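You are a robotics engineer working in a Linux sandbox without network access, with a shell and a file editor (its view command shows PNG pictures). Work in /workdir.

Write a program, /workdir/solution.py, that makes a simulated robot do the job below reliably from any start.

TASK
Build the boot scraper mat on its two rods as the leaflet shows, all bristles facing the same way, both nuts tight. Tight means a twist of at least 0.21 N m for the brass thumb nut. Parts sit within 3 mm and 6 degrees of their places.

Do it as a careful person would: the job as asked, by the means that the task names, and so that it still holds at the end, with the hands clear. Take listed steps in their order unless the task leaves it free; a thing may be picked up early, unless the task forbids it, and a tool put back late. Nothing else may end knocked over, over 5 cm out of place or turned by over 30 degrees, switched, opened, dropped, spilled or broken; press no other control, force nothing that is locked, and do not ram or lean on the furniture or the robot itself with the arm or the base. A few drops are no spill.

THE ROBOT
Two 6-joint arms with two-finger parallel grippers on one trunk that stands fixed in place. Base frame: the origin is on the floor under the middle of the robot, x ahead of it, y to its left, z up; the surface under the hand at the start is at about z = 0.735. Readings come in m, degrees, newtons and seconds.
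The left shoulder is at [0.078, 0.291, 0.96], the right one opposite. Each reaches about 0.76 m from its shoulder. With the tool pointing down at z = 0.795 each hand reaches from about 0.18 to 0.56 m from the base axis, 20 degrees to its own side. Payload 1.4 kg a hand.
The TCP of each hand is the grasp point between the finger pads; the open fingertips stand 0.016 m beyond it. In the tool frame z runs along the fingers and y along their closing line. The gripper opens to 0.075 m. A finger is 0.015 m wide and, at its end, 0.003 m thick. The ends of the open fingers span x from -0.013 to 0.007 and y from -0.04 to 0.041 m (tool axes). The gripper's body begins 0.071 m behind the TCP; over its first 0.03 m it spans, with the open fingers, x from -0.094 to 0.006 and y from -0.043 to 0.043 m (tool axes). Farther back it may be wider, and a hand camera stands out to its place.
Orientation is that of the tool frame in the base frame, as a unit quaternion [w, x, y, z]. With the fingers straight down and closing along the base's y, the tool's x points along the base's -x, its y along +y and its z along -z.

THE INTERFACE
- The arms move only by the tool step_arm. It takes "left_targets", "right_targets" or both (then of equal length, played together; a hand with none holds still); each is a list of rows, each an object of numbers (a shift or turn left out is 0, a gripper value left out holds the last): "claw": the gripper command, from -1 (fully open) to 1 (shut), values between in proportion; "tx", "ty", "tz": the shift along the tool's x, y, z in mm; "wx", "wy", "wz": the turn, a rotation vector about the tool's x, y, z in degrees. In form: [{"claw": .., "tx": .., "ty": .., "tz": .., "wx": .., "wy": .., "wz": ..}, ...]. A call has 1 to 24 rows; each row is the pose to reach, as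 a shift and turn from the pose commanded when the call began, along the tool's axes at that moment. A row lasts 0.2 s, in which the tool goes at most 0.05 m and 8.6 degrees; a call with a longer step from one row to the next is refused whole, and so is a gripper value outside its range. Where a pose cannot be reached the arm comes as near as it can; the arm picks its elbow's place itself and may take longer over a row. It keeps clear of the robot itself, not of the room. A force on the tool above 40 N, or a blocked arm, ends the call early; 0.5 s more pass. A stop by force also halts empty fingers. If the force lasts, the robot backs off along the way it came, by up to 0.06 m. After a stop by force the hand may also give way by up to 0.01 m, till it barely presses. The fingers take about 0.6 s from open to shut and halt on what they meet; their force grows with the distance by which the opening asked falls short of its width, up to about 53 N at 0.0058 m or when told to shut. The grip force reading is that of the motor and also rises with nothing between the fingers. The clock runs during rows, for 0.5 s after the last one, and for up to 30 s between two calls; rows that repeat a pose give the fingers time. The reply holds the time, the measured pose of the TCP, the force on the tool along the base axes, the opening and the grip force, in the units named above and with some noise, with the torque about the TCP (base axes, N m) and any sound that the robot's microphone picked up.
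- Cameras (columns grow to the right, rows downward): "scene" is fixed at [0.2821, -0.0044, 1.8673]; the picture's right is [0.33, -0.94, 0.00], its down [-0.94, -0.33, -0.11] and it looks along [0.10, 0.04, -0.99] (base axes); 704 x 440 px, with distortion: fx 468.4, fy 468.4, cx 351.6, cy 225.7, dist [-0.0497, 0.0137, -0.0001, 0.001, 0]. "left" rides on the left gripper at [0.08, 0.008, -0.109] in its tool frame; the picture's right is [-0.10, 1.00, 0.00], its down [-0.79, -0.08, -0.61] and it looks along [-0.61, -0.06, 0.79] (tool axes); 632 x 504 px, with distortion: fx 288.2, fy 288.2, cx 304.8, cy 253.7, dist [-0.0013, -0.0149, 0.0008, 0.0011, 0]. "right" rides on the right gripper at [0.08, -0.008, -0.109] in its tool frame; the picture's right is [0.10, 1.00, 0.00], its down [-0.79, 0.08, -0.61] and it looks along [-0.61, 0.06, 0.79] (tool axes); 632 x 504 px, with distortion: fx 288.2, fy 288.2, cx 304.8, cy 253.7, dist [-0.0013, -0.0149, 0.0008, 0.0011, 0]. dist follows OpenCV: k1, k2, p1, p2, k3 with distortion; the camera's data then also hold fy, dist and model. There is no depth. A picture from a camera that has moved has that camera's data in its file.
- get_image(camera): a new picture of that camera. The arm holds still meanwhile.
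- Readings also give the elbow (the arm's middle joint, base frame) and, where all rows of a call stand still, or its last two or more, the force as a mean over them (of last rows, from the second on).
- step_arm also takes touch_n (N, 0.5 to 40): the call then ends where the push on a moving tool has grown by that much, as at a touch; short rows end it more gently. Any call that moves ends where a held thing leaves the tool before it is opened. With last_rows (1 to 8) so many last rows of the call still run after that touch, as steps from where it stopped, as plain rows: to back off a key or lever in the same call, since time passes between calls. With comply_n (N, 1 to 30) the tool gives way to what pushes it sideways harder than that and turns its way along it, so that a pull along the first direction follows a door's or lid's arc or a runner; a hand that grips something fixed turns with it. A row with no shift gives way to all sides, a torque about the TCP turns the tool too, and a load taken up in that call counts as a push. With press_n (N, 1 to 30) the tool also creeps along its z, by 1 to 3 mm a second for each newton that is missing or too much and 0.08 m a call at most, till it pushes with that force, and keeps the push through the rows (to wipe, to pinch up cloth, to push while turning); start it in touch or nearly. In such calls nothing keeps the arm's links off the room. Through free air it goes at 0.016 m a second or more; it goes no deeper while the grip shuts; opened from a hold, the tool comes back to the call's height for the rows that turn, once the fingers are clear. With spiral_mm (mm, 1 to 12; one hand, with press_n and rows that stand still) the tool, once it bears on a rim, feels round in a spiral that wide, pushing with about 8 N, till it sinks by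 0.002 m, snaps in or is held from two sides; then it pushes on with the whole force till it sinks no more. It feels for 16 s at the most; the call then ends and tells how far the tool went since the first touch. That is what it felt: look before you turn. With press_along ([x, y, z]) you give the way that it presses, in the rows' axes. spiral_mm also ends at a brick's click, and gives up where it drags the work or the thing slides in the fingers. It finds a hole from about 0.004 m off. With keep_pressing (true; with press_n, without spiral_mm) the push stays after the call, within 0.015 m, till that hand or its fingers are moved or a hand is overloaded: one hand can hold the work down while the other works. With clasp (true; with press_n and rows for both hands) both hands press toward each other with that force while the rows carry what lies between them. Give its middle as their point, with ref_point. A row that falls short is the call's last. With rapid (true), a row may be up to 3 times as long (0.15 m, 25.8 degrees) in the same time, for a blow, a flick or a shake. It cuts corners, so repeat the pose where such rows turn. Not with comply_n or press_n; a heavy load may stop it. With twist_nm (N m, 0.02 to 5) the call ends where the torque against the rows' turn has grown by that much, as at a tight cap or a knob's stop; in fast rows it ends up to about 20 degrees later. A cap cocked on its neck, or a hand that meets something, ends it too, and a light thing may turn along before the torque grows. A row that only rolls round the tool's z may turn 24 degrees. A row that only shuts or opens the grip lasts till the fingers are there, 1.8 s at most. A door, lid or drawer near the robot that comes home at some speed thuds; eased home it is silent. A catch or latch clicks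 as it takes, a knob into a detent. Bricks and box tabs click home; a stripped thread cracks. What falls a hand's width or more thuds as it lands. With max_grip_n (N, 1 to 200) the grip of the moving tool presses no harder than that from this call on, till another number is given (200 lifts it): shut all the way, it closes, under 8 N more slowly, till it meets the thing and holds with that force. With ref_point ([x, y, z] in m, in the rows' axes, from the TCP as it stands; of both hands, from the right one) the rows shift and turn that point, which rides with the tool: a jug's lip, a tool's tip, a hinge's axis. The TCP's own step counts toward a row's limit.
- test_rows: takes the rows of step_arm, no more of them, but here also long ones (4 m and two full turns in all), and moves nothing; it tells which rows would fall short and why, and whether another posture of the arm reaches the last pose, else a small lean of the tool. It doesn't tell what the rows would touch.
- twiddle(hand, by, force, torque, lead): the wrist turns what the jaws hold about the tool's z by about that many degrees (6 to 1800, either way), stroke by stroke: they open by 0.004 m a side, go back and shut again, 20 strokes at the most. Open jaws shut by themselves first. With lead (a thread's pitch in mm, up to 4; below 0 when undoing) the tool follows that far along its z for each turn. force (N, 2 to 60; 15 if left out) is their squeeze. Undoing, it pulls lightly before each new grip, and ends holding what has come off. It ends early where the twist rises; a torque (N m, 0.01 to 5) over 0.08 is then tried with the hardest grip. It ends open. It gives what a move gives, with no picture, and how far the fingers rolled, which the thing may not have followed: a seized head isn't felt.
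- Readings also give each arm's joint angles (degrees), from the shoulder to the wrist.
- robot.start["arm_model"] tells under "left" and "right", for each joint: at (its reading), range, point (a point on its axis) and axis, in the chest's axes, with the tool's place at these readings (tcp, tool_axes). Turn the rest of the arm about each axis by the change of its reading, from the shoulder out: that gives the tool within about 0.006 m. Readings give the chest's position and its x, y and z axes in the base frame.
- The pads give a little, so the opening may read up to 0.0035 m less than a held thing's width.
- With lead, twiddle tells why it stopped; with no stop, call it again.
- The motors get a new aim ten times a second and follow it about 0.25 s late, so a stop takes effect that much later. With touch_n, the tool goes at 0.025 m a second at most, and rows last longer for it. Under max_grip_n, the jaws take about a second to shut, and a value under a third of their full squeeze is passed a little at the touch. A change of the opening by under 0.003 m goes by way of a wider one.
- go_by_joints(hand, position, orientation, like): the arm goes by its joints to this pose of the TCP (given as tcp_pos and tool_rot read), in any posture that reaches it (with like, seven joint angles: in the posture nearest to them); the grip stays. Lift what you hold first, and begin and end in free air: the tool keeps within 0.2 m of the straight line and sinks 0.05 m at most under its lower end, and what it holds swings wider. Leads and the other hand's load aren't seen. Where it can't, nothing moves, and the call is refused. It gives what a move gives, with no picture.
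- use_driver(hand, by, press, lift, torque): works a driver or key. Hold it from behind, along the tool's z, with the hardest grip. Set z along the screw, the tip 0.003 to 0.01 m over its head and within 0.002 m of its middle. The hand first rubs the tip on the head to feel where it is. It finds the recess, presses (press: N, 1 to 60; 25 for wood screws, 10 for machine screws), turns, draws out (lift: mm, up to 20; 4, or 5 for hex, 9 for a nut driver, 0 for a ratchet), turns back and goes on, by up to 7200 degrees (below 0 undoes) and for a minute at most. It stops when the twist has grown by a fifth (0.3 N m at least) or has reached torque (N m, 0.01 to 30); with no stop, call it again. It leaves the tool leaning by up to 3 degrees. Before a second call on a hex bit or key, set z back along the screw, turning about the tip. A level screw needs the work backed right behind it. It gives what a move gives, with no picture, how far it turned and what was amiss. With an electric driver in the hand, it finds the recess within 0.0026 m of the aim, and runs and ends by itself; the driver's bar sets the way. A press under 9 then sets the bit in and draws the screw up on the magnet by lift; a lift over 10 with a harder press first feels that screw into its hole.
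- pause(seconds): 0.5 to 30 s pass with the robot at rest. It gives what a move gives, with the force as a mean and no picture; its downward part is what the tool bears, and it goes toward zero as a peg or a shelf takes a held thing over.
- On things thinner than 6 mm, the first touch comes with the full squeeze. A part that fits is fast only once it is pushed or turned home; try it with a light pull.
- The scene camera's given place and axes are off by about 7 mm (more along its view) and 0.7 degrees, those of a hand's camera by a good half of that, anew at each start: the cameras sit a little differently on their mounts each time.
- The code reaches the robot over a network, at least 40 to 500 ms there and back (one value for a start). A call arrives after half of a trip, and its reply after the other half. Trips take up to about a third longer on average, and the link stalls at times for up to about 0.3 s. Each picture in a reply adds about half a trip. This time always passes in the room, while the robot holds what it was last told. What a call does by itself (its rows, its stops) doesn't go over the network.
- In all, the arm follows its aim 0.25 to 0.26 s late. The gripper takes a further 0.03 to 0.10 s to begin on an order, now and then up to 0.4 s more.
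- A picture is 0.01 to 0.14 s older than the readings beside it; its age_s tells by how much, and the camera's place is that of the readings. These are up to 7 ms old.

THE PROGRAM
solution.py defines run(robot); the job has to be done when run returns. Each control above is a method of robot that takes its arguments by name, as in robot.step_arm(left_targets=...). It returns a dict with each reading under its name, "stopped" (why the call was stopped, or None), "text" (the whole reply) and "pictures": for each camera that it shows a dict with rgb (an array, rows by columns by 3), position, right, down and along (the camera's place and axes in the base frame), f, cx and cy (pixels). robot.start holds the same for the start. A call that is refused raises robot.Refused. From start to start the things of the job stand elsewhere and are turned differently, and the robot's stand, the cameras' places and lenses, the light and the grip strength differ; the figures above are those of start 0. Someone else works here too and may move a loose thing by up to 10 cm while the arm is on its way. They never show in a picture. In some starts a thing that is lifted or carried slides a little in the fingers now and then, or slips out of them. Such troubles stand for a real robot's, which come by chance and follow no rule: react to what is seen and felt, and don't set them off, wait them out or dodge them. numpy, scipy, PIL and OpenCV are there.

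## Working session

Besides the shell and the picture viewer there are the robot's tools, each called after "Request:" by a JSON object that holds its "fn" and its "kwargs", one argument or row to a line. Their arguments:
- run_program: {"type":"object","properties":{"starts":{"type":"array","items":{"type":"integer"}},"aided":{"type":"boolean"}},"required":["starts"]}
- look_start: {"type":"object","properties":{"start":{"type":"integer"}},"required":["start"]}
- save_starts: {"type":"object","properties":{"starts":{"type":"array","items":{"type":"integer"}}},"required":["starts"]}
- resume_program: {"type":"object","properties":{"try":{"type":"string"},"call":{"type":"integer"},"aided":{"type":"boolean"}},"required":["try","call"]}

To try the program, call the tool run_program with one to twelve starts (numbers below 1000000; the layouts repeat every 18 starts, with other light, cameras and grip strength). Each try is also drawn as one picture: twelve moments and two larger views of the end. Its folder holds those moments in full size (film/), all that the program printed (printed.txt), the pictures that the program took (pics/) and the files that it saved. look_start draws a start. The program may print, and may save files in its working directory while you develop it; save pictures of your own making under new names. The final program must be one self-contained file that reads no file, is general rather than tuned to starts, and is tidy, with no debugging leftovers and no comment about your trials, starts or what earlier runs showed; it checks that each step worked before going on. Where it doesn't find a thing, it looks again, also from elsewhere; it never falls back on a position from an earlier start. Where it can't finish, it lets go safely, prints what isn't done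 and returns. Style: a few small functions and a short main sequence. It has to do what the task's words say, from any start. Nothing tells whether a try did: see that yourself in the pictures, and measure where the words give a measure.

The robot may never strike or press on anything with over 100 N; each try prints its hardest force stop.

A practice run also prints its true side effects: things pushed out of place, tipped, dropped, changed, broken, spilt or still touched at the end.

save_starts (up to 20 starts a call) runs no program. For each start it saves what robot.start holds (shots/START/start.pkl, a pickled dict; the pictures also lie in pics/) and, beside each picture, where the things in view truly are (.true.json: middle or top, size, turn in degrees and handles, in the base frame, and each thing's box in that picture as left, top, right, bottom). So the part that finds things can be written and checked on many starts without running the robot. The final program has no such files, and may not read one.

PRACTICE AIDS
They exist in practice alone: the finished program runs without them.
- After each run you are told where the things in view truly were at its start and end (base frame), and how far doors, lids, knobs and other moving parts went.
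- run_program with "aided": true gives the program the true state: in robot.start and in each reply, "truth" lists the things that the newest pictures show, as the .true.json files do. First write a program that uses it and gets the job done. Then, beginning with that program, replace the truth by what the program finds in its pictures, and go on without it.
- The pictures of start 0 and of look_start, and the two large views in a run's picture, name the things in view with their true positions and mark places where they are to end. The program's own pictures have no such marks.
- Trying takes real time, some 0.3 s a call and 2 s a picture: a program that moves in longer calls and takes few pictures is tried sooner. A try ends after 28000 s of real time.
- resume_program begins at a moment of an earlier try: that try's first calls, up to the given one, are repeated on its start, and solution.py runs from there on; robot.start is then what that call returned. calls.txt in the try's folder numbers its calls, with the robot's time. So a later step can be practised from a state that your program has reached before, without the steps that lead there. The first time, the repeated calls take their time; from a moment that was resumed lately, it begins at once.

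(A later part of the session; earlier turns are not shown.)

```bash
cd /workdir && cat src/a_base.py src/a_debug.py src/b_view.py src/c_model.py; cat tmp/t56.py; cat tmp/z1.py; cat tmp/mk.sh
```

```text
"""Builds the boot scraper mat on its two rods.

Places are 4x4 poses in the fixture's frame: the origin lies on the board under the middle of the
base slat, x points away from the robot, y to its left, z up. Lengths are metres, angles degrees.
"""
from collections import namedtuple
from contextlib import contextmanager, suppress
from copy import copy
from itertools import product

import cv2
import numpy as np
from numpy.linalg import inv, norm
from scipy.linalg import block_diag
from scipy.optimize import linprog
from scipy.spatial.transform import Rotation

RNG = np.random.default_rng(0)


class Failed(Exception):
    """A step did not work."""


class Lost(Failed):
    """A part is not where it was thought to be."""


# ---------------------------------------------------------------- poses

def shift(x=0.0, y=0.0, z=0.0):
    pose = np.eye(4)
    pose[:3, 3] = x, y, z
    return pose


def turn(axis, degrees):
    """Turns about axis 0, 1 or 2: one pose for each angle given."""
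    angle = np.radians(degrees)
    pose = np.tile(np.eye(4), np.shape(angle) + (1, 1))
    i, j = (axis + 1) % 3, (axis + 2) % 3
    pose[..., i, i] = pose[..., j, j] = np.cos(angle)
    pose[..., j, i], pose[..., i, j] = np.sin(angle), -np.sin(angle)
    return pose


def to_pose(step):
    """Poses from steps: a shift, then a rotation vector."""
    steps = np.array(step, float).reshape(-1, 6)
    poses = np.tile(np.eye(4), (len(steps), 1, 1))
    poses[:, :3, :3], poses[:, :3, 3] = Rotation.from_rotvec(steps[:, 3:], degrees=True).as_matrix(), steps[:, :3]
    return poses.reshape(np.shape(step)[:-1] + (4, 4))


def to_step(pose):
    turns = Rotation.from_matrix(pose[..., :3, :3].reshape(-1, 3, 3)).as_rotvec(degrees=True)
    return np.concatenate([pose[..., :3, 3], turns.reshape(pose.shape[:-2] + (3,))], -1)


def place(pose, points):
    return points @ np.swapaxes(pose[..., :3, :3], -1, -2) + pose[..., None, :3, 3]


def unit(vectors):
    return vectors / (norm(vectors, axis=-1, keepdims=True) + 1e-12)


def heading(pose):
    return np.degrees(np.arctan2(pose[1, 0], pose[0, 0]))


def pointing(yaw, lean):
    """The tool pointing down, leant forward by lean and turned by yaw; its fingers close level."""
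    return turn(2, yaw) @ turn(1, 180.0 - np.asarray(lean))


# ---------------------------------------------------------------- shapes

Box = namedtuple('Box', 'middle half colour')
Round = namedtuple('Round', 'middle radius half colour')
Ridge = namedtuple('Ridge', 'corners outward colour')

TABLE_Z, BOARD_LEVEL = -0.012, 0.747
ROD_Y, ROD_RADIUS, ROD_TOP = 0.095, 0.0039, 0.216
BASE_TOP, PEG_TOP, PIN_TOP = 0.018, 0.012, 0.0185
BOARD = Box((-0.038, 0.0005, TABLE_Z / 2), (0.1665, 0.3985, -TABLE_Z / 2), 'board')
BASE = Box((0, 0, 0.0086), (0.0179, 0.1347, 0.0086), 'dark')
RAILS = [Box((side * 0.0255, 0, 0.007), (0.0069, 0.0945, 0.007), 'light') for side in (1, -1)]
STOPS = [Box((0, side * 0.1424, 0.007), (0.0128, 0.0064, 0.007), 'light') for side in (1, -1)]
RODS = [Round((0, side * ROD_Y, 0.117), ROD_RADIUS, 0.0985, 'any') for side in (1, -1)]
PEGS = [Round((x, 0.142, PEG_TOP / 2), 0.0068, PEG_TOP / 2, 'light') for x in (-0.155, -0.09)]

Outline = namedtuple('Outline', 'points outward weight colour')


def box_outline(box, eye):
    """The edges of a box that show from eye; its rims weigh more than its creases."""
    half, eye = np.array(box.half), eye - box.middle
    for axis, *signs in product(range(3), (1, -1), (1, -1)):
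        across = [(axis + 1) % 3, (axis + 2) % 3]
        facing = signs * eye[across] > half[across]
        if facing.any():
            count = int(np.clip(half[axis] / 0.005, 2, 30))
            points = np.zeros((count, 3))
            points[:, across] = signs * half[across]
            points[:, axis] = np.linspace(-1, 1, count) * (half[axis] - 0.003)
            outward = unit(np.cross(np.eye(3)[axis], points - eye))
            outward *= np.sign((outward * (points - points * np.eye(3)[axis])).sum(1))[:, None]
            foot = axis != 2 and points[0, 2] < 0
            faint = foot or facing.all() or box.colour == 'coir'
            yield points + box.middle, outward, 0.4 if faint else 1.0, '' if facing.all() else box.colour


def round_outline(body, eye):
    """The rims and flanks of an upright cylinder that show from eye; with no height it is a hole's mouth."""
    eye = eye - body.middle
    angles = np.linspace(0, 2 * np.pi, 32 if body.radius > 0.008 else 16, endpoint=False)
    radial = np.c_[np.cos(angles), np.sin(angles), 0 * angles]
    near = radial @ eye > body.radius
    for end in (1, -1) if body.half else (1,):
        points = radial * body.radius + [0, 0, end * body.half]
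        outward = unit(np.cross(np.cross([0, 0, 1], radial), points - eye))
        open_end = end * eye[2] > body.half
        outward *= np.sign(outward @ [0, 0, end] * ~np.bool_(open_end) + (outward * radial).sum(1) * open_end)[:, None]
        rim = (near != open_end) if body.half else np.full(len(near), open_end)
        yield points[rim] + body.middle, outward[rim], 1.0, body.colour
        if open_end and body.half > 0.004 and body.radius > 0.008:
            yield points[near] + body.middle, outward[near], 0.4, ''
    if body.half > 0.002 and norm(eye[:2]) > body.radius:
        heights = np.linspace(-1, 1, int(np.clip(body.half / 0.0012, 3, 50))) * (body.half - 0.0015)
        for side in (1, -1):
            angle = np.arctan2(eye[1], eye[0]) + side * np.arccos(body.radius / norm(eye[:2]))
            outward = np.tile([np.cos(angle), np.sin(angle), 0], (len(heights), 1))
            yield outward * body.radius + np.outer(heights, [0, 0, 1]) + body.middle, outward, 1.0, body.colour


def ridge_outline(ridge, eye):
    """A chain of straight edges that always shows."""
    for start, end in zip(ridge.corners, ridge.corners[1:]):
        points = np.linspace(start, end, int(norm(np.subtract(end, start)) / 0.002) + 2)
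        outward = unit(np.cross(np.subtract(end, start), points - eye))
        yield points, outward * np.sign(outward @ ridge.outward)[:, None], 1.0, ridge.colour


def outline(shape, eye):
    """Points along the edges of a shape (a list of boxes, rounds and ridges), seen from eye in its own frame."""
    tracers = {Box: box_outline, Round: round_outline, Ridge: ridge_outline}
    edges = [edge for body in shape for edge in tracers[type(body)](body, eye)]
    counts = [len(edge[0]) for edge in edges]
    points, outward, weight, colour = zip(*edges)
    return Outline(np.vstack(points), np.vstack(outward), np.repeat(weight, counts), np.repeat(colour, counts))


def blocks_of(shape, pose=np.eye(4)):
    """A shape's solid bodies, each as a pose, half sizes and a radius by which it is wider all round."""
    return [(pose @ shift(*body.middle), np.array(body.half), 0.0) if isinstance(body, Box) else
            (pose @ shift(*body.middle), np.array([0, 0, body.half]), body.radius)
            for body in shape if not isinstance(body, Ridge) and body.half]


def gap_to_blocks(balls, blocks):
    """For each set of balls, the least distance to the blocks, up to 0.06 m."""
    flat = balls.reshape(-1, 4)
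    gaps = np.full(len(flat), 0.06)
    low, high = flat[:, :3].T - flat[:, 3] - 0.06, flat[:, :3].T + flat[:, 3] + 0.06
    for pose, half, radius in blocks:
        reach = abs(pose[:3, :3]) @ half + radius
        near = np.flatnonzero(low[2] < pose[2, 3] + reach[2])
        for axis in (0, 1):
            near = near[(low[axis, near] < pose[axis, 3] + reach[axis]) & (high[axis, near] > pose[axis, 3] - reach[axis])]
        x, y, z = np.maximum(abs((flat[near, :3] - pose[:3, 3]) @ pose[:3, :3]) - half, 0).T
        gaps[near] = np.minimum(gaps[near], np.hypot(np.maximum(np.hypot(x, y) - radius, 0), z) - flat[near, 3])
    return gaps.reshape(balls.shape[:-1]).min(-1)


def gap_to_balls(balls, others):
    """For each set of balls, the least distance to the other balls."""
    balls, others = balls.astype(np.float32), others.astype(np.float32)
    squares = (balls[..., :3] ** 2).sum(-1)[..., None] + (others[..., :3] ** 2).sum(-1)[..., None, :]
    apart = np.sqrt(abs(squares - 2 * balls[..., :3] @ np.swapaxes(others[..., :3], -1, -2)))
    return ((apart - others[..., None, :, 3]).min(-1) - balls[..., 3]).min(-1)


def place_balls(pose, balls):
    centres = place(pose, balls[:, :3])
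    return np.concatenate([centres, np.broadcast_to(balls[:, 3:], centres.shape[:-1] + (1,))], -1)


# ---------------------------------------------------------------- the arm's build

READ_ZERO = np.array([0, 0, 90, 0, 90, 0])
READ_RANGE = np.array([[-148, -70, 27, -88, 2, -118], [173, 118, 175, 88, 178, 118]])
UPPER_ARM, FOREARM, WRIST = 0.264, (0.245, 0.06), 0.074
FLANGE = turn(1, 90) @ shift(0.044, 0, 0.1664)
FINGERTIP, FULL_OPENING = 0.016, 0.075
LINKS = ((2, shift()), (1, shift(0.02)), (1, shift(z=UPPER_ARM)), (1, shift(FOREARM[0], 0, FOREARM[1])),
         (2, shift(WRIST)), (0, shift()))


def link_frames(joints):
    """The frames of the six links and of the tool, from the foot of the arm."""
    frames, pose = [], np.eye(4)
    for k, (axis, offset) in enumerate(LINKS):
        pose = pose @ offset @ turn(axis, joints[..., k])
        frames.append(pose)
    return frames + [pose @ FLANGE]


def solve_joints(tool, reached=False):
    """The joint angles, elbow up, for tool poses from the foot of the arm; NaN where out of reach, unless known to be reached."""
    hand = tool @ inv(FLANGE)
    swing = np.degrees(np.arctan2(hand[..., 1, 3], hand[..., 0, 3]))
    hand = turn(2, -swing) @ hand
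    pitch = np.arctan2(-hand[..., 2, 0], hand[..., 0, 0])
    out, up = hand[..., 0, 3] - 0.02 - WRIST * np.cos(pitch), hand[..., 2, 3] + WRIST * np.sin(pitch)
    forearm = np.hypot(*FOREARM)
    bend = (out ** 2 + up ** 2 - UPPER_ARM ** 2 - forearm ** 2) / (2 * UPPER_ARM * forearm)
    bend = np.arccos(np.where((abs(bend) < 1) | reached, np.clip(bend, -1, 1), np.nan))
    shoulder = np.degrees(np.arctan2(out, up) - np.arctan2(forearm * np.sin(bend), UPPER_ARM + forearm * np.cos(bend)))
    elbow = np.degrees(bend + np.arctan2(FOREARM[1], FOREARM[0])) - 90
    wrist = (np.degrees(pitch) - shoulder - elbow + 180) % 360 - 180
    yaw = np.degrees(np.arcsin(np.clip(hand[..., 1, 0], -1, 1)))
    rolled = turn(2, -yaw) @ turn(1, -np.degrees(pitch)) @ hand
    roll = np.degrees(np.arctan2(rolled[..., 2, 1], rolled[..., 1, 1]))
    return np.stack([swing, shoulder, elbow, wrist, yaw, roll], -1)


def gravity_torques(joints):
    """Roughly what the arm's own weight puts on each joint, in N m."""
    frames = link_frames(joints)
    masses = ((1, (0, 0, 0.13), 1.5), (2, (0.12, 0, 0.05), 1.0), (3, (0.05, 0, 0.02), 0.5), (5, (0.05, 0, 0), 1.0))
    torques = np.zeros(np.shape(joints))
    for (k, (axis, _)), (link, centre, mass) in product(enumerate(LINKS), masses):
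        if link >= k:
            lever = (frames[link] @ np.r_[centre, 1])[..., :3] - frames[k][..., :3, 3]
            torques[..., k] += (np.cross(lever, [0, 0, -9.8 * mass]) * frames[k][..., :3, axis]).sum(-1)
    return torques


def beads(start, end, radius, count=None):
    """Balls (x, y, z, radius) in a row."""
    count = count or int(norm(np.subtract(end, start)) / (1.2 * radius)) + 2
    return np.c_[np.linspace(start, end, count), np.full(count, radius)]


HAND_BODY = np.vstack([beads((-0.044, 0, -0.105), (-0.044, 0, -0.19), 0.031), beads((-0.01, 0, -0.118), (0.07, 0, -0.118), 0.007),
                       [0.087, 0, -0.118, 0.018], beads((-0.082, -0.01, -0.095), (-0.082, 0.01, -0.095), 0.016)]
                      + [beads((-0.084, y, -0.073), (-0.005, y, -0.073), 0.014) for y in (-0.031, -0.01, 0.01, 0.031)])


def hand_balls(opening):
    """Balls that fill the gripper, with its camera and its fingers, in the tool's frame."""
    balls = [HAND_BODY]
    rows = ((0.0145, -0.005, 0.0015), (0.011, -0.009, 0.002), (0.006, -0.014, 0.0025), (0, -0.02, 0.003),
            (-0.008, -0.028, 0.0038), (-0.018, -0.038, 0.005), (-0.031, -0.053, 0.008), (-0.048, -0.096, 0.0125))
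    for side, (z, back, radius) in product((1, -1), rows):
        y = side * (opening / 2 + radius)
        balls.append(beads((back + radius, y, z), (0.007 - radius, y, z), radius, 5 if z > -0.005 else 6))
    return np.vstack(balls)


LINK_BALLS = {1: beads((0, 0, 0.035), (0, 0, UPPER_ARM), 0.042, 7),
              2: np.vstack([beads((0, 0, 0), (0.04, 0, 0.05), 0.048), beads((0.08, 0, 0.06), (0.245, 0, 0.06), 0.038)]),
              3: np.vstack([beads((0, 0, 0), (0.03, 0, 0.02), 0.04), beads((WRIST, 0, 0.05), (WRIST, 0, 0.07), 0.034)])}


def finger_edges(opening):
    """The rims of the two fingers as the hand's own camera sees them, in the tool's frame."""
    outer = np.array([(7, 2.3, 12), (7, 5.9, -8), (7, 10.1, -20), (7, 19.7, -45)]) / 1000
    inner = np.array([(-6.3, 0, 14.2), (-16, 0, 4), (-23, 0, -6), (-34.5, 0, -25)]) / 1000
    tip = np.array([(7, 1.6, 13.6), (7, 0.2, 13.6)]) / 1000
    return [Ridge((corners + [0, opening / 2, 0]) * [1, side, 1], np.multiply(outward, [1, side, 1]), 'black')
            for side in (1, -1) for corners, outward in ((outer, (0, 1, 0)), (inner, (0, -1, 0)), (tip, (0, 0, 1)))]


import pickle, time, os
np.set_printoptions(suppress=True, linewidth=220, precision=4, legacy='1.25')
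LOGF = open('debug.txt', 'w') if __name__ != 'dev' else None
SENDS = open('sends.pkl', 'wb') if __name__ != 'dev' else None
STATE = dict(t=0, n=0, calls=0, t0=time.time())
MM = np.array([1e3, 1e3, 1e3, 1, 1, 1])
def STEP(pose): return (to_step(pose) * MM).round(1)
def DEBUG(*a):
    if LOGF is not None or STATE.get('loud'): print('[%d %.0fs c%.0f]' % (STATE['calls'], STATE['t'], time.process_time()), *a, file=LOGF, flush=True)
def TRACE(arm, batch, options, reply):
    if LOGF is None: return
    STATE['t'] = reply['t']
    extra = [l for l in reply['text'].split('\n') if not l.startswith(('t:', 'left_', 'right_', 'chest', 'left joints allow', 'right joints allow'))]
    DEBUG('   send', arm.name[0], len(batch), options or '', 'err', ((link_frames(arm.read)[-1] - link_frames(batch[-1])[-1])[:3, 3] * 1e3).round(1),
          'F', reply[arm.name + '_contact_force'], 'M', reply[arm.name + '_moment'], 'w', arm.opening, reply['stopped'] or '', *extra)
    pickle.dump((STATE['calls'], arm.name, np.array(batch), arm.read, arm.joints, options, {k: v for k, v in reply.items() if k not in ('pictures', 'truth')}, arm.load and arm.load.kind.name), SENDS); SENDS.flush()
def SHOW(tag, views, shape, pose, zoom=None):
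    if LOGF is None: return
    STATE['n'] += 1; ims = []
    for view in views:
        k = 1.5 if zoom is None else 4
        im = cv2.resize(view.picture['rgb'], None, fx=k, fy=k, interpolation=cv2.INTER_CUBIC)
        for u, v in (view.project(place(pose, view.edges(shape, pose)[0].points)) + .5) * k - .5:
            cv2.circle(im, (int(round(u * 16)), int(round(v * 16))), 14 if zoom is None or zoom < .1 else 30, (0, 255, 0), -1, cv2.LINE_AA, 4)
        if zoom is not None:
< truncated lines 301-504 >
...  return np.linalg.cholesky(sum(spread @ spread.T for spread in spreads))


def narrowed(spread, other):
    """What is left of two doubts about the same pose."""
    return inv(np.linalg.cholesky(inv(spread @ spread.T) + inv(other @ other.T))).T


def carried(pose, spread):
    """A doubt about the fixture's frame, as it tells on a pose in that frame."""
    return to_step(inv(pose) @ to_pose(1e-3 * spread.T) @ pose).T / 1e-3


def search(views, shape, pose, spread, widths, lead=0.0, tries=200):
    """Finds a shape's pose within about spread by trying ever nearer ones; lead scatters where it begins."""
    best, scatter = lead * RNG.normal(size=spread.shape[1]), np.eye(spread.shape[1])
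    for width in widths:
        seen = [(view, *view.edges(shape, pose @ to_pose(spread @ best))) for view in views]
        for _ in range(3):
            steps = np.vstack([best, RNG.multivariate_normal(best, scatter, tries)])
            poses = pose @ to_pose(steps @ spread.T)
            scores = sum(view.contrast(edge, pixel, poses, width).sum(1) for view, edge, pixel in seen) - 0.5 * (steps ** 2).sum(1)
            good = steps[np.argsort(-scores)[:tries // 12]]
            best, scatter = good[0], (good - good[0]).T @ (good - good[0]) / len(good) + 0.15 * scatter
    return pose @ to_pose(spread @ best)


class Fit(namedtuple('Fit', 'pose spread shown met weakest contrast slopes misses')):
    """A shape laid on pictures: for each one, how much outline shows, and how much of it met an edge; the share that
    met one among the edges that fix it along its least sure axis; and the step in colour across the outline.
    The misses that are left, with their slopes, hold for a fit to a single picture."""

    @property
    def support(self):
        return self.met.sum() / (self.shown.sum() + 1)

    @property
    def merit(self):
        return self.support * np.sqrt(self.weakest * max(self.contrast, 0))


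def best_fit(fits):
    return max(fits, key=lambda fit: fit.merit)


NUDGE = np.array([1e-5] * 3 + [1e-3] * 3)
NUDGES = to_pose(np.vstack([np.zeros(6), np.diag(NUDGE)]))


def misses_of(view, pose, edge, pixels, normal, clear, span):
    """By how many pixels an outline misses the traced edges, and those misses and their slopes, weighted."""
    miss = ((view.project(place(pose @ NUDGES, edge.points)) - pixels) * normal).sum(-1)
    trust = edge.weight * clear / np.sqrt(1 + (miss[0] / (0.25 * span)) ** 2) / EDGE_NOISE
    return np.where(clear, miss[0], np.inf), miss[0] * trust, ((miss[1:] - miss[0]) * trust).T / NUDGE


def refine(views, shape, prior, spread, pose=None, spans=(2.5, 2, 1.5)):
    """Lays a shape's outline on the edges in the pictures, keeping it within about spread of the prior pose."""
    pose = prior if pose is None else pose
    stiffness = inv(np.linalg.cholesky(spread @ spread.T))
    drifts, count = np.zeros((len(views), 6)), len(views)
    levers = [carried(pose, view.spread) for view in views]

    def seeming():
        return [pose @ to_pose(lever @ drift) for lever, drift in zip(levers, drifts)]

    for span in spans:
        edges = [view.edges(shape, seen) for view, seen in zip(views, seeming())]
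        traces = [view.trace(place(seen, edge.points), edge.outward @ seen[:3, :3].T, span)
                  for view, seen, (edge, _) in zip(views, seeming(), edges)]
        for _ in range(4):
            plain, misses, slopes = zip(*(misses_of(view, seen, edge, *trace, span)
                                          for view, seen, (edge, _), trace in zip(views, seeming(), edges, traces)))
            system = np.block([[np.vstack(slopes), block_diag(*map(np.dot, slopes, levers))],
                               [block_diag(stiffness, np.eye(6 * count))]])
            step = np.linalg.lstsq(system, -np.hstack([*misses, stiffness @ to_step(inv(prior) @ pose), *drifts]), rcond=None)[0]
            pose, drifts = pose @ to_pose(step[:6]), drifts + step[6:].reshape(-1, 6)
    shown = np.array([edge.weight @ edge.outward ** 2 for edge, _ in edges])
    met = np.array([edge.weight * (abs(miss) < 0.8) @ edge.outward ** 2 for (edge, _), miss in zip(edges, plain)])
    weakest = ((met.sum(0) + 1) / (shown.sum(0) + 2)).min()
    contrast = sum(view.contrast(edge, pixel, seen[None], 2)[0] @ (edge.colour != '')
                   for view, (edge, pixel), seen in zip(views, edges, seeming()))
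    contrast /= sum(edge.weight[edge.colour != ''].sum() for edge, _ in edges) + 1
    basis, brief = np.linalg.qr(np.vstack([slopes[0], np.zeros((6, 6))]))
    return Fit(pose, np.linalg.cholesky(inv(system.T @ system)[:6, :6]), shown.sum(1), met.sum(1), weakest, contrast,
               brief, basis[:-6].T @ (misses[0] + slopes[0] @ step[:6]))


def blind(views, to_colours):
    return [view.but(maps={}) for view in views] if to_colours else views


def locate(views, shape, prior, spread, widths, attempts, near=None):
    """The best fit of several searches, every other one blind to colours; it ends early once two agree on a good one."""
    fits = [refine(views, shape, prior, spread, spans=(4, 3, 2, 1.5))]
    for attempt in range(attempts):
        found = search(blind(views, attempt % 2), shape, prior, spread if near is None else near, widths, lead=0.8 * (attempt > 1))
        fits = sorted(fits + [refine(views, shape, prior, spread, found)], key=lambda fit: -fit.merit)
        if fits[1].support > 0.72 and fits[1].merit > 0.94 * fits[0].merit:
            break
    return fits[0]


def hop_on(views, shape, prior, spread, fit, hops):
    """Betters a poor fit by hops in the directions in which it is least sure."""
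    for _ in range(hops):
        if fit.support < 0.75:
            landing = fit.pose @ to_pose(fit.spread @ RNG.normal(0, RNG.uniform(2, 12), 6))
            fit = best_fit([fit, refine(views, shape, prior, spread, landing, (6, 4, 3, 2, 1.5))])
    return fit


CELL = 0.0025
GROUND = np.stack(np.meshgrid(np.arange(-0.22, 0.24, CELL), np.arange(-0.7, 0.7, CELL), 0.01, indexing='ij'), -1)[:, :, 0]


def top_view(views):
    """The views' colour maps laid on the board's plane and blended, the nearer and steeper ones counting more."""
    plan, total = {}, 1e-3
    for view in views:
        coarse = GROUND[2::4, 2::4]
        rays = view.eye - coarse
        worth = view.sees(coarse.reshape(-1, 3)).reshape(coarse.shape[:2]) * rays[..., 2] ** 2 / norm(rays, axis=2) ** 4
        worth = cv2.resize(cv2.erode(worth, np.ones((2, 2))), GROUND.shape[1::-1]).astype(np.float32)
        pixels, total = view.project(GROUND), total + worth
        plan = {colour: plan.get(colour, 0) + worth * view.sample(np.float32(image), pixels)
                for colour, image in view.maps.items()}
    return {colour: image / total for colour, image in plan.items()}


def likely_places(plan, shape, yaws, count):
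    """The poses at which the top view looks most like the shape."""
    size = int(max(norm(pose[:2, 3]) + norm(half[:2]) + radius for pose, half, radius in blocks_of(shape)) / CELL) + 9
    window = np.stack(np.meshgrid(*[np.arange(-size, size + 1) * CELL] * 2, 0, indexing='ij'), -1)[:, :, 0]
    scores = []
    for yaw in yaws:
        gaps = {}
        for body in (body for body in shape if body.half):
            (pose, half, radius), = blocks_of([body], turn(2, yaw))
            gap = norm(np.maximum(abs(place(inv(pose), window)) - half, 0)[..., :2], axis=2) - radius
            gaps[body.colour] = np.minimum(gaps.get(body.colour, 1), gap)
        nearest = np.min(list(gaps.values()), axis=0)
        rim = (nearest > 0.006) & (nearest < 0.018)
        scores.append(sum(cv2.filter2D(plan[colour], -1, (gap <= 0) / (gap <= 0).sum() - rim / rim.sum())
                          for colour, gap in gaps.items()) / len(gaps))
    best, which = np.max(scores, axis=0), np.argmax(scores, axis=0)
    peaks = np.argwhere((best == cv2.dilate(best, np.ones((9, 9)))) & (best > 0.1))
    peaks = sorted(map(tuple, peaks), key=lambda peak: -best[peak])[:count]
    return [shift(*GROUND[peak][:2]) @ turn(2, yaws[which[peak]]) for peak in peaks]


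# ---------------------------------------------------------------- where an arm truly is

Sighting = namedtuple('Sighting', 'read camera slopes misses')

OFFSETS, FLEX, MOUNT, STAND = (slice(k, k + 6) for k in range(0, 24, 6))
USUAL_FLEX = np.array([0, 0.08, -0.05, 0.33, 0.5, 0])
JOINT_PLAY = np.array([0.08, 0.1, 0.1, 0.12, 0.12, 0.15])


def read_pose(reply, name):
    pose = shift(*reply[name + '_tcp_pos'])
    pose[:3, :3] = Rotation.from_quat(np.roll(reply[name + '_tool_rot'], -1)).as_matrix()
    return pose


class Model:
    """Tells an arm's true poses from its readings, and learns that from sightings of the fixture.

    Its terms are the joints' offsets, their flex under gravity, the camera's mount and the fixture's stand."""

    def __init__(self, name, start):
        self.side = 1 if name == 'left' else -1
        self.foot = shift(0.06, 0.3 * self.side, 0.96)
        self.lens = self.given_lens = inv(read_pose(start, name)) @ given_pose(start['pictures'][name])
        self.home = solve_joints(inv(self.foot) @ read_pose(start, name))
        self.fixture = shift(0.45, 0, BOARD_LEVEL)
        self.terms, self.sightings = np.zeros(24), []
        self.prior = np.diag([1, 1, 1, 2, 2.5, 3.5] + [0.01, 0.06, 0.12, 0.25, 0.5, 0.5] + [0.0] * 12)
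        self.prior[MOUNT, MOUNT], self.prior[STAND, STAND] = doubt(0.003, 0.006, 0.35, 0.35), doubt(0.03, 0.002, 0.05, 1)
        self.spread = self.prior
        self.place_robot()

    def place_robot(self):
        """Works out the arm's foot and the robot's base in the fixture's frame; at home, the tool is where it is read."""
        self.stand = inv(self.fixture @ to_pose(self.terms[STAND])) @ self.foot
        slip = self.tool(self.home + self.error(self.home)) - self.tool(self.home)
        self.base = shift(*slip[:3, 3]) @ self.stand @ inv(self.foot)

    @property
    def mount(self):
        """The camera in the tool's frame."""
        return self.lens @ to_pose(self.terms[MOUNT])

    def error(self, joints, terms=None):
        """How far the true joint angles lie from the read ones."""
        terms = self.terms if terms is None else terms
        return terms[..., OFFSETS] + (terms[..., FLEX] + USUAL_FLEX) * gravity_torques(joints)

    def reading(self, joints):
        return joints - self.error(joints - self.error(joints))

    def tool(self, joints):
        return self.stand @ link_frames(joints)[-1]

    def solve(self, tool):
        return solve_joints(inv(self.stand) @ tool)

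    def room(self, joints):
        """How many degrees the joints are from the nearest end of their range."""
        read = (joints - self.terms[OFFSETS]) * [-self.side, 1, 1, 1, self.side, -self.side] + READ_ZERO
        return np.nan_to_num(np.minimum(read - READ_RANGE[0], READ_RANGE[1] - read).min(-1), nan=-99)

    def camera(self, read, terms):
        stand = inv(self.fixture @ to_pose(terms[..., STAND])) @ self.foot
        return stand @ link_frames(read + self.error(read, terms))[-1] @ self.lens @ to_pose(terms[..., MOUNT])

    def expect(self, read):
        """The camera's pose, and how far the fixture may seem off from there: in all, and by the joints' play."""
        poses = self.camera(read, self.terms + np.vstack([np.zeros(24), 1e-3 * np.eye(24)]))
        slopes = to_step(poses[0] @ inv(poses[1:])).T / 1e-3
        play = np.hstack([slopes[:, OFFSETS] * JOINT_PLAY, slopes[:, MOUNT] @ doubt(2e-4, 2e-4, 0.03, 0.03)])
        return poses[0], widened(slopes @ self.spread, play), play

    def learn(self, read, camera, fit):
        """Adds a sighting, given the fit of the fixture as seen from camera."""
        blur = fit.slopes @ self.expect(read)[2]
        weight = inv(np.linalg.cholesky(np.eye(6) + blur @ blur.T))
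        self.sightings.append(Sighting(read, inv(fit.pose) @ camera, weight @ fit.slopes, weight @ fit.misses))
        del self.sightings[7:-24]
        self.adjust()

    def learn_mount(self, pictures):
        """Finds how the camera sits from where the open fingers show in its pictures."""
        views = [View(picture, self.lens, np.full(3, 140.0)) for picture in pictures]
        spread = to_step(self.lens @ to_pose(1e-3 * self.prior[MOUNT, MOUNT].T) @ inv(self.lens)).T / 1e-3
        fit = locate(views, finger_edges(FULL_OPENING), np.eye(4), spread, (8, 5, 3, 2), 4)
        DEBUG('mount', round(fit.support, 2), (to_step(inv(self.lens) @ inv(fit.pose) @ self.lens) * 1e3)[:3].round(1), (self.terms[MOUNT] * 1e3)[:3].round(1))
        if fit.support > 0.65:
            self.lens, self.terms[MOUNT] = inv(fit.pose) @ self.lens, 0
            about_tips = inv(self.lens) @ to_pose(1e-3 * doubt(0.0006, 0.0006, 0.35, 0.35)) @ self.lens
            self.prior[MOUNT, MOUNT] = to_step(about_tips).T / 1e-3
            self.adjust()

    def adjust(self):
        """Solves the terms anew from all sightings."""
        seen = Sighting(*map(np.array, zip(*self.sightings)))
        for _ in range(4):
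            terms = self.terms + np.vstack([np.zeros(24), 1e-4 * np.eye(24)])
            drift = seen.camera @ inv(self.camera(seen.read, terms[:, None]))
            misses = seen.misses + (seen.slopes @ to_step(drift)[..., None])[..., 0]
            misses = (misses / np.sqrt(1 + (misses[0] ** 2).sum(1, keepdims=True) / 25)).reshape(25, -1)
            system = np.vstack([(misses[1:] - misses[0]).T / 1e-4, inv(self.prior)])
            self.terms = self.terms - np.linalg.lstsq(system, np.r_[misses[0], inv(self.prior) @ self.terms], rcond=None)[0]
        self.spread = inv(np.linalg.qr(system, 'r'))
        self.place_robot()
from dev import *
import dev
out=[]
dev.DEBUG=lambda *a: out.append(a)
stack=[Part(k,s) for k,s in list(seats())[:13]]
for f in sys.argv[1:]:
    (V,)=loadviews(f); out.clear(); t=time.time()
    known=list(stack)
    B=lambda:[v.behind(blocks_of(CRADLE+RODS)+[b for p in known for b in p.blocks()]) for v in V]
    known+=find_parts(B(),NUT,2,known); out.clear()
    P=find_parts(B(),WASHER,2,known)
    print(f[5:-4],len(known),[STEP(p.pose)[:3] for p in P],' '.join('%d:%.0f/%.0f/%.0f(%.0f,%.0f)'%(k,100*a[3],100*a[4],100*a[2],*a[6][:2]) for k,a in enumerate(out) if a[3]>.42),'%.0fs'%(time.time()-t),flush=True)


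def run(robot):
    cell, todo = Cell(COUNTED(robot)), list(seats())
    try:
        take_stock(cell, calibrate(cell))
        persist(cell, rescue_small_parts)
        while todo:
            CHECKPOINT(cell, f'before {todo[0][0].name} {todo[0][1][1:3, 3]}')
            persist(cell, mount, *todo[0])
            todo.pop(0)
    except Failed as failure:
        print(f'Not done: {failure}. Still to be mounted:', ', '.join(kind.name for kind, _ in todo))
    leave(cell)
    DEBUG('end'); print('end', STATE['calls'], round(STATE['t']), round(time.time() - STATE['t0']))
#!/bin/bash
cd /workdir; cat src/[a-y]*.py "$@" > solution.py && python3 -m py_compile solution.py && wc -l solution.py
```

```bash
cd /workdir && sed -n 20,70p src/a_debug.py; sed -n 1,165p src/b_view.py
```

```text
    if LOGF is None: return
    STATE['n'] += 1; ims = []
    for view in views:
        k = 1.5 if zoom is None else 4
        im = cv2.resize(view.picture['rgb'], None, fx=k, fy=k, interpolation=cv2.INTER_CUBIC)
        for u, v in (view.project(place(pose, view.edges(shape, pose)[0].points)) + .5) * k - .5:
            cv2.circle(im, (int(round(u * 16)), int(round(v * 16))), 14 if zoom is None or zoom < .1 else 30, (0, 255, 0), -1, cv2.LINE_AA, 4)
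        if zoom is not None:
            u, v = np.clip(view.project(pose[:3, 3]) * k, 0, im.shape[1::-1]).astype(int); r = int(np.clip(zoom * k * 288 / norm(view.eye - pose[:3, 3]), 20, 1200))
            im = cv2.warpAffine(im, np.array([[1., 0, r - u], [0, 1, r - v]]), (2 * r, 2 * r))
            im = cv2.resize(im, (600, 600), interpolation=cv2.INTER_AREA)
        ims.append(im[::-1, ::-1, ::-1])
    name = 'v%03d_%d_%s.jpg' % (STATE['n'], STATE['calls'], tag); cv2.imwrite(name, np.hstack(ims)); DEBUG('   show', name)
def DUMP(name, data):
    if LOGF is not None: pickle.dump(data, open(name + '.pkl', 'wb'))
def VIEWS(tag, views, *more):
    DUMP('w%d_%s' % (STATE['calls'], tag), ([(v.picture, v.pose, v.white, v.balls, v.blocks, v.spread) for v in views], *more))
class COUNTED:
    def __init__(self, robot): self.robot, self.start, self.Refused = robot, robot.start, robot.Refused
    def __getattr__(self, name):
        def call(**k):
            STATE['calls'] += 1
            return getattr(self.robot, name)(**k)
        return call
def CHECKPOINT(cell, tag=''):
    if LOGF is None: return
    cell.arms[0].send(np.array([cell.arms[0].aim]))
    DEBUG('CHECKPOINT', STATE['calls'], tag)
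    DUMP('state%d' % STATE['calls'], dict(calls=STATE['calls'], cell={k: v for k, v in cell.__dict__.items() if k not in ('robot', 'parts', 'arms')},
        models=[arm.model.__dict__ | {'sightings': [tuple(s) for s in arm.model.sightings]} for arm in cell.arms],
        arms=[{k: v for k, v in a.__dict__.items() if k not in ('robot', 'model', 'other', 'load', 'reply', 'view')} for a in cell.arms],
        pictures={a.name: a.view.picture for a in cell.arms}, loads=[cell.parts.index(a.load) if a.load else None for a in cell.arms],
        parts=[p.__dict__ | {'kind': p.kind.name} for p in cell.parts]))
def RESTORE(robot, path):
    state = pickle.load(open(path, 'rb')); now = robot.start
    robot.start = pickle.load(open('/workdir/shots/0/start.pkl', 'rb'))
    cell = Cell(robot); robot.start = now
    cell.__dict__.update(state['cell']); STATE['calls'] = state['calls']
    for p in state['parts']:
        part = Part(next(k for k in KINDS if k.name == p['kind']), p['pose']); part.__dict__.update({k: v for k, v in p.items() if k != 'kind'}); cell.parts.append(part)
    for arm, model, data, load in zip(cell.arms, state['models'], state['arms'], state['loads']):
        arm.model.__dict__.update(model); arm.model.sightings = [Sighting(*s) for s in model['sightings']]
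        arm.__dict__.update(data); arm.load = None if load is None else cell.parts[load]
        if LOGF is not None: arm.note(now)
        arm.view = View(state['pictures'][arm.name], np.eye(4), arm.white)
    return cell


# ---------------------------------------------------------------- pictures

EDGE_NOISE = 0.8
EXACT = np.zeros((6, 6))


def ramp(value, low, high):
    """0 at low, 1 at high."""
    return np.clip((value - low) / (high - low), 0, 1)


def colour_maps(rgb, white):
    """How much each pixel looks like each material, judged against the board's colour.

    Black has no upper end, so that a black thing stands out in shadow too. Steel mirrors any colour, so it is
    whatever differs from its surroundings."""
    tone = np.log((rgb + 3) / (white + 3)).astype(np.float32)
    light, red, yellow = tone[..., 1], tone[..., 0] - tone[..., 1], tone[..., 1] - tone[..., 2]
    wood, golden = ramp(red, 0.12, 0.2) * ramp(red, 0.75, 0.6), yellow - red
    maps = {'board': ramp(red, 0.17, 0.09) * ramp(light, -0.75, -0.3) * ramp(yellow, -0.12, -0.03) * ramp(yellow, 0.25, 0.13),
            'dark': wood * ramp(golden, 0.05, -0.04) * ramp(light, -0.25, -0.5),
            'light': wood * ramp(golden, -0.04, 0.03) * ramp(golden, 0.25, 0.15) * ramp(light, -1.4, -1.0),
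            'coir': wood * ramp(golden, 0.12, 0.22) * ramp(golden, 0.7, 0.5),
            'brass': ramp(golden, 0.4, 0.6),
            'steel': ramp(norm(np.log((rgb + 3) / (cv2.medianBlur(np.uint8(rgb), 41) + 3.0)), axis=2), 0.05, 0.35),
            'black': np.maximum(-light - 1.5 * np.maximum(red - 0.1, 0), -0.2)}
    return {colour: image.astype(np.float16) for colour, image in maps.items()}


def given_pose(picture):
    pose = shift(*picture['position'])
    pose[:3, :3] = Rotation.from_matrix(np.c_[picture['right'], picture['down'], picture['along']]).as_matrix()
    return pose


class View:
    """A picture, the pose of its camera, how far things may seem off in it, and what hides them: balls and blocks."""

    def __init__(self, picture, pose, white=None, balls=np.zeros((0, 4)), blocks=()):
        self.picture, self.pose, self.balls, self.blocks = picture, pose, balls, list(blocks)
        self.spread = EXACT
        self.rgb = cv2.GaussianBlur(picture['rgb'].astype(np.float32), (0, 0), 0.6)
        self.white = self.board_colour() if white is None else white
        self.maps = colour_maps(cv2.GaussianBlur(self.rgb, (0, 0), 0.7), self.white)

    def board_colour(self):
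        """The board is the brighter part of what shows where it should lie."""
        points = RNG.uniform((-0.18, -0.3, 0), (0.1, 0.3, 0), (3000, 3))
        colours = self.sample(self.rgb, self.project(points[None, self.sees(points) | (np.arange(3000) == 0)]))[0]
        return np.median(colours[colours[:, 1] >= np.percentile(colours[:, 1], 50)], axis=0)

    def but(self, **changes):
        view = copy(self)
        vars(view).update(changes)
        return view

    def behind(self, blocks):
        return self.but(blocks=self.blocks + blocks)

    def corrected(self, fit, floor):
        """The view as it is known after a fit of fixed things; that is no better than floor."""
        return self.but(pose=inv(fit.pose) @ self.pose, spread=widened(fit.spread, doubt(floor, floor, 100 * floor, 100 * floor)))

    @property
    def eye(self):
        return self.pose[:3, 3]

    def project(self, points):
        local = (points - self.eye) @ self.pose[:3, :3]
        depth = np.maximum(local[..., 2], 1e-3)
        x, y = local[..., 0] / depth, local[..., 1] / depth
        lens = self.picture
        k1, k2, p1, p2, k3 = lens['dist']
        r2 = np.minimum(x * x + y * y, 2.8)
        bulge = 1 + r2 * (k1 + r2 * (k2 + r2 * k3))
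        return np.stack([lens['f'] * (x * bulge + 2 * p1 * x * y + p2 * (r2 + 2 * x * x)) + lens['cx'],
                         lens['fy'] * (y * bulge + 2 * p2 * x * y + p1 * (r2 + 2 * y * y)) + lens['cy']], -1)

    def sample(self, image, pixels, smooth=cv2.INTER_LINEAR):
        if not pixels.size:
            return np.zeros(pixels.shape[:-1] + image.shape[2:], np.float32)
        return cv2.remap(image, pixels.astype(np.float32), None, smooth, borderMode=cv2.BORDER_REPLICATE)

    def framed(self, points, border=4):
        pixels = self.project(points)
        inside = (pixels > border) & (pixels < np.array(self.rgb.shape[1::-1]) - border)
        return inside.all(-1) & ((points - self.eye) @ self.pose[:3, 2] > 0.02)

    def sees(self, points, blocks=()):
        return self.framed(points) & ~hidden(self.eye, points, self.balls, self.blocks + list(blocks))

    def edges(self, shape, pose):
        """The part of a shape's outline that shows, and the size of a pixel at each of its points."""
        edge = outline(shape, (inv(pose) @ self.pose)[:3, 3])
        points = place(pose, edge.points)
        shown = self.sees(points, blocks_of(shape, pose))
        return Outline(*(field[shown] for field in edge)), norm(points[shown] - self.eye, axis=1) / self.picture['f']

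    def contrast(self, edge, pixel, poses, width):
        """For each pose, how well each outline point parts the shape's colour from its surroundings.

        Where that colour has no map, any change counts."""
        reach = edge.outward * (pixel * width)[:, None]
        inner, outer = (self.project(place(poses, edge.points + side * reach)) for side in (-1, 1))
        score = np.zeros(inner.shape[:-1], np.float32)
        for colour in set(edge.colour):
            own = edge.colour == colour
            image = cv2.GaussianBlur(np.float32(self.maps.get(colour, self.rgb)), (0, 0), width / 2)
            inside, outside = self.sample(image, inner[:, own]), self.sample(image, outer[:, own])
            score[:, own] = ((inside - outside).clip(-1, 1) if colour in self.maps else
                             np.tanh(norm(inside - outside, axis=-1) / (12 + 0.04 * (inside + outside).sum(-1))))
        return score * edge.weight

    def foresee(self, shape, pose, spread):
        """What would be left of a doubt about a shape's pose after fitting it to this view."""
        edge, pixel = self.edges(shape, pose)
        slopes = np.c_[edge.outward, np.radians(np.cross(edge.points, edge.outward))] * (edge.weight / pixel / EDGE_NOISE)[:, None]
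        return np.linalg.cholesky(inv(slopes.T @ slopes + inv(spread @ spread.T)))

    def trace(self, points, outward, span):
        """The sharpest change of colour near each outline point: its pixel, its normal, whether it is clear."""
        pixels = self.project(points)
        normal = unit(self.project(points + 1e-4 * outward) - pixels)
        offsets = np.arange(-span - 1, span + 1.1, 0.5)
        line = pixels[:, None] + normal[:, None] * offsets[:, None]
        along = (normal[:, ::-1] * [1, -1])[:, None]
        profile = sum(self.sample(self.rgb, line + k * along, cv2.INTER_CUBIC) for k in (-1, 0, 1)) / 3
        slope = norm(profile[:, 2:] - profile[:, :-2], axis=2)
        peaks = slope[:, 1:-1] * (slope[:, 1:-1] >= np.maximum(slope[:, :-2], slope[:, 2:]))
        best = (peaks * np.exp(-(offsets[2:-2] / span) ** 2)).argmax(1)
        before, top, after = (slope[np.arange(len(best)), best + k] for k in range(3))
        offset = offsets[best + 2] + np.clip(0.25 * (before - after) / np.minimum(before - 2 * top + after, -1e-6), -0.5, 0.5)
        return pixels + normal * offset[:, None], normal, peaks[np.arange(len(best)), best] > 5


def hidden(eye, points, balls, blocks):
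    """Whether a ball or a block lies between the eye and each point."""
    rays, lengths = unit(points - eye), norm(points - eye, axis=1)
    centres = balls[:, :3] - eye
    ahead = rays @ centres.T
    depth = (balls[:, 3] * 1.1 + 0.001) ** 2 - (centres ** 2).sum(1) + ahead ** 2
    ball = (depth > 0) & (ahead > 0) & (ahead - np.sqrt(abs(depth)) < lengths[:, None])
    covered = (ball & (norm(centres, axis=1) > balls[:, 3] + 0.02)).any(1)
    for pose, half, radius in blocks:
        start, local = (eye - pose[:3, 3]) @ pose[:3, :3], rays @ pose[:3, :3] + 1e-9
        near, far = np.sort([(side * (half + [radius, radius, 0] - 0.0004) - start) / local for side in (1, -1)], 0)
        near, far = near.max(1), far.min(1)
        if radius:
            level = (local[:, :2] ** 2).sum(1)
            nearest = -local[:, :2] @ start[:2] / level
            chord = np.sqrt(np.maximum(nearest ** 2 - (start[:2] @ start[:2] - (radius - 0.0004) ** 2) / level, 0))
            near, far = np.maximum(near, nearest - chord), np.minimum(far, nearest + chord)
        covered |= (near < np.minimum(far, lengths - 0.001)) & (far > 0)
    return covered


def doubt(across, up, tilt, yaw):
    """How far a pose may be off: a matrix that turns unit noise into steps."""
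    return np.diag([across, across, up, tilt, tilt, yaw]) + 1e-6 * np.eye(6)


def widened(*spreads):
    """The sum of several doubts about the same pose."""
```

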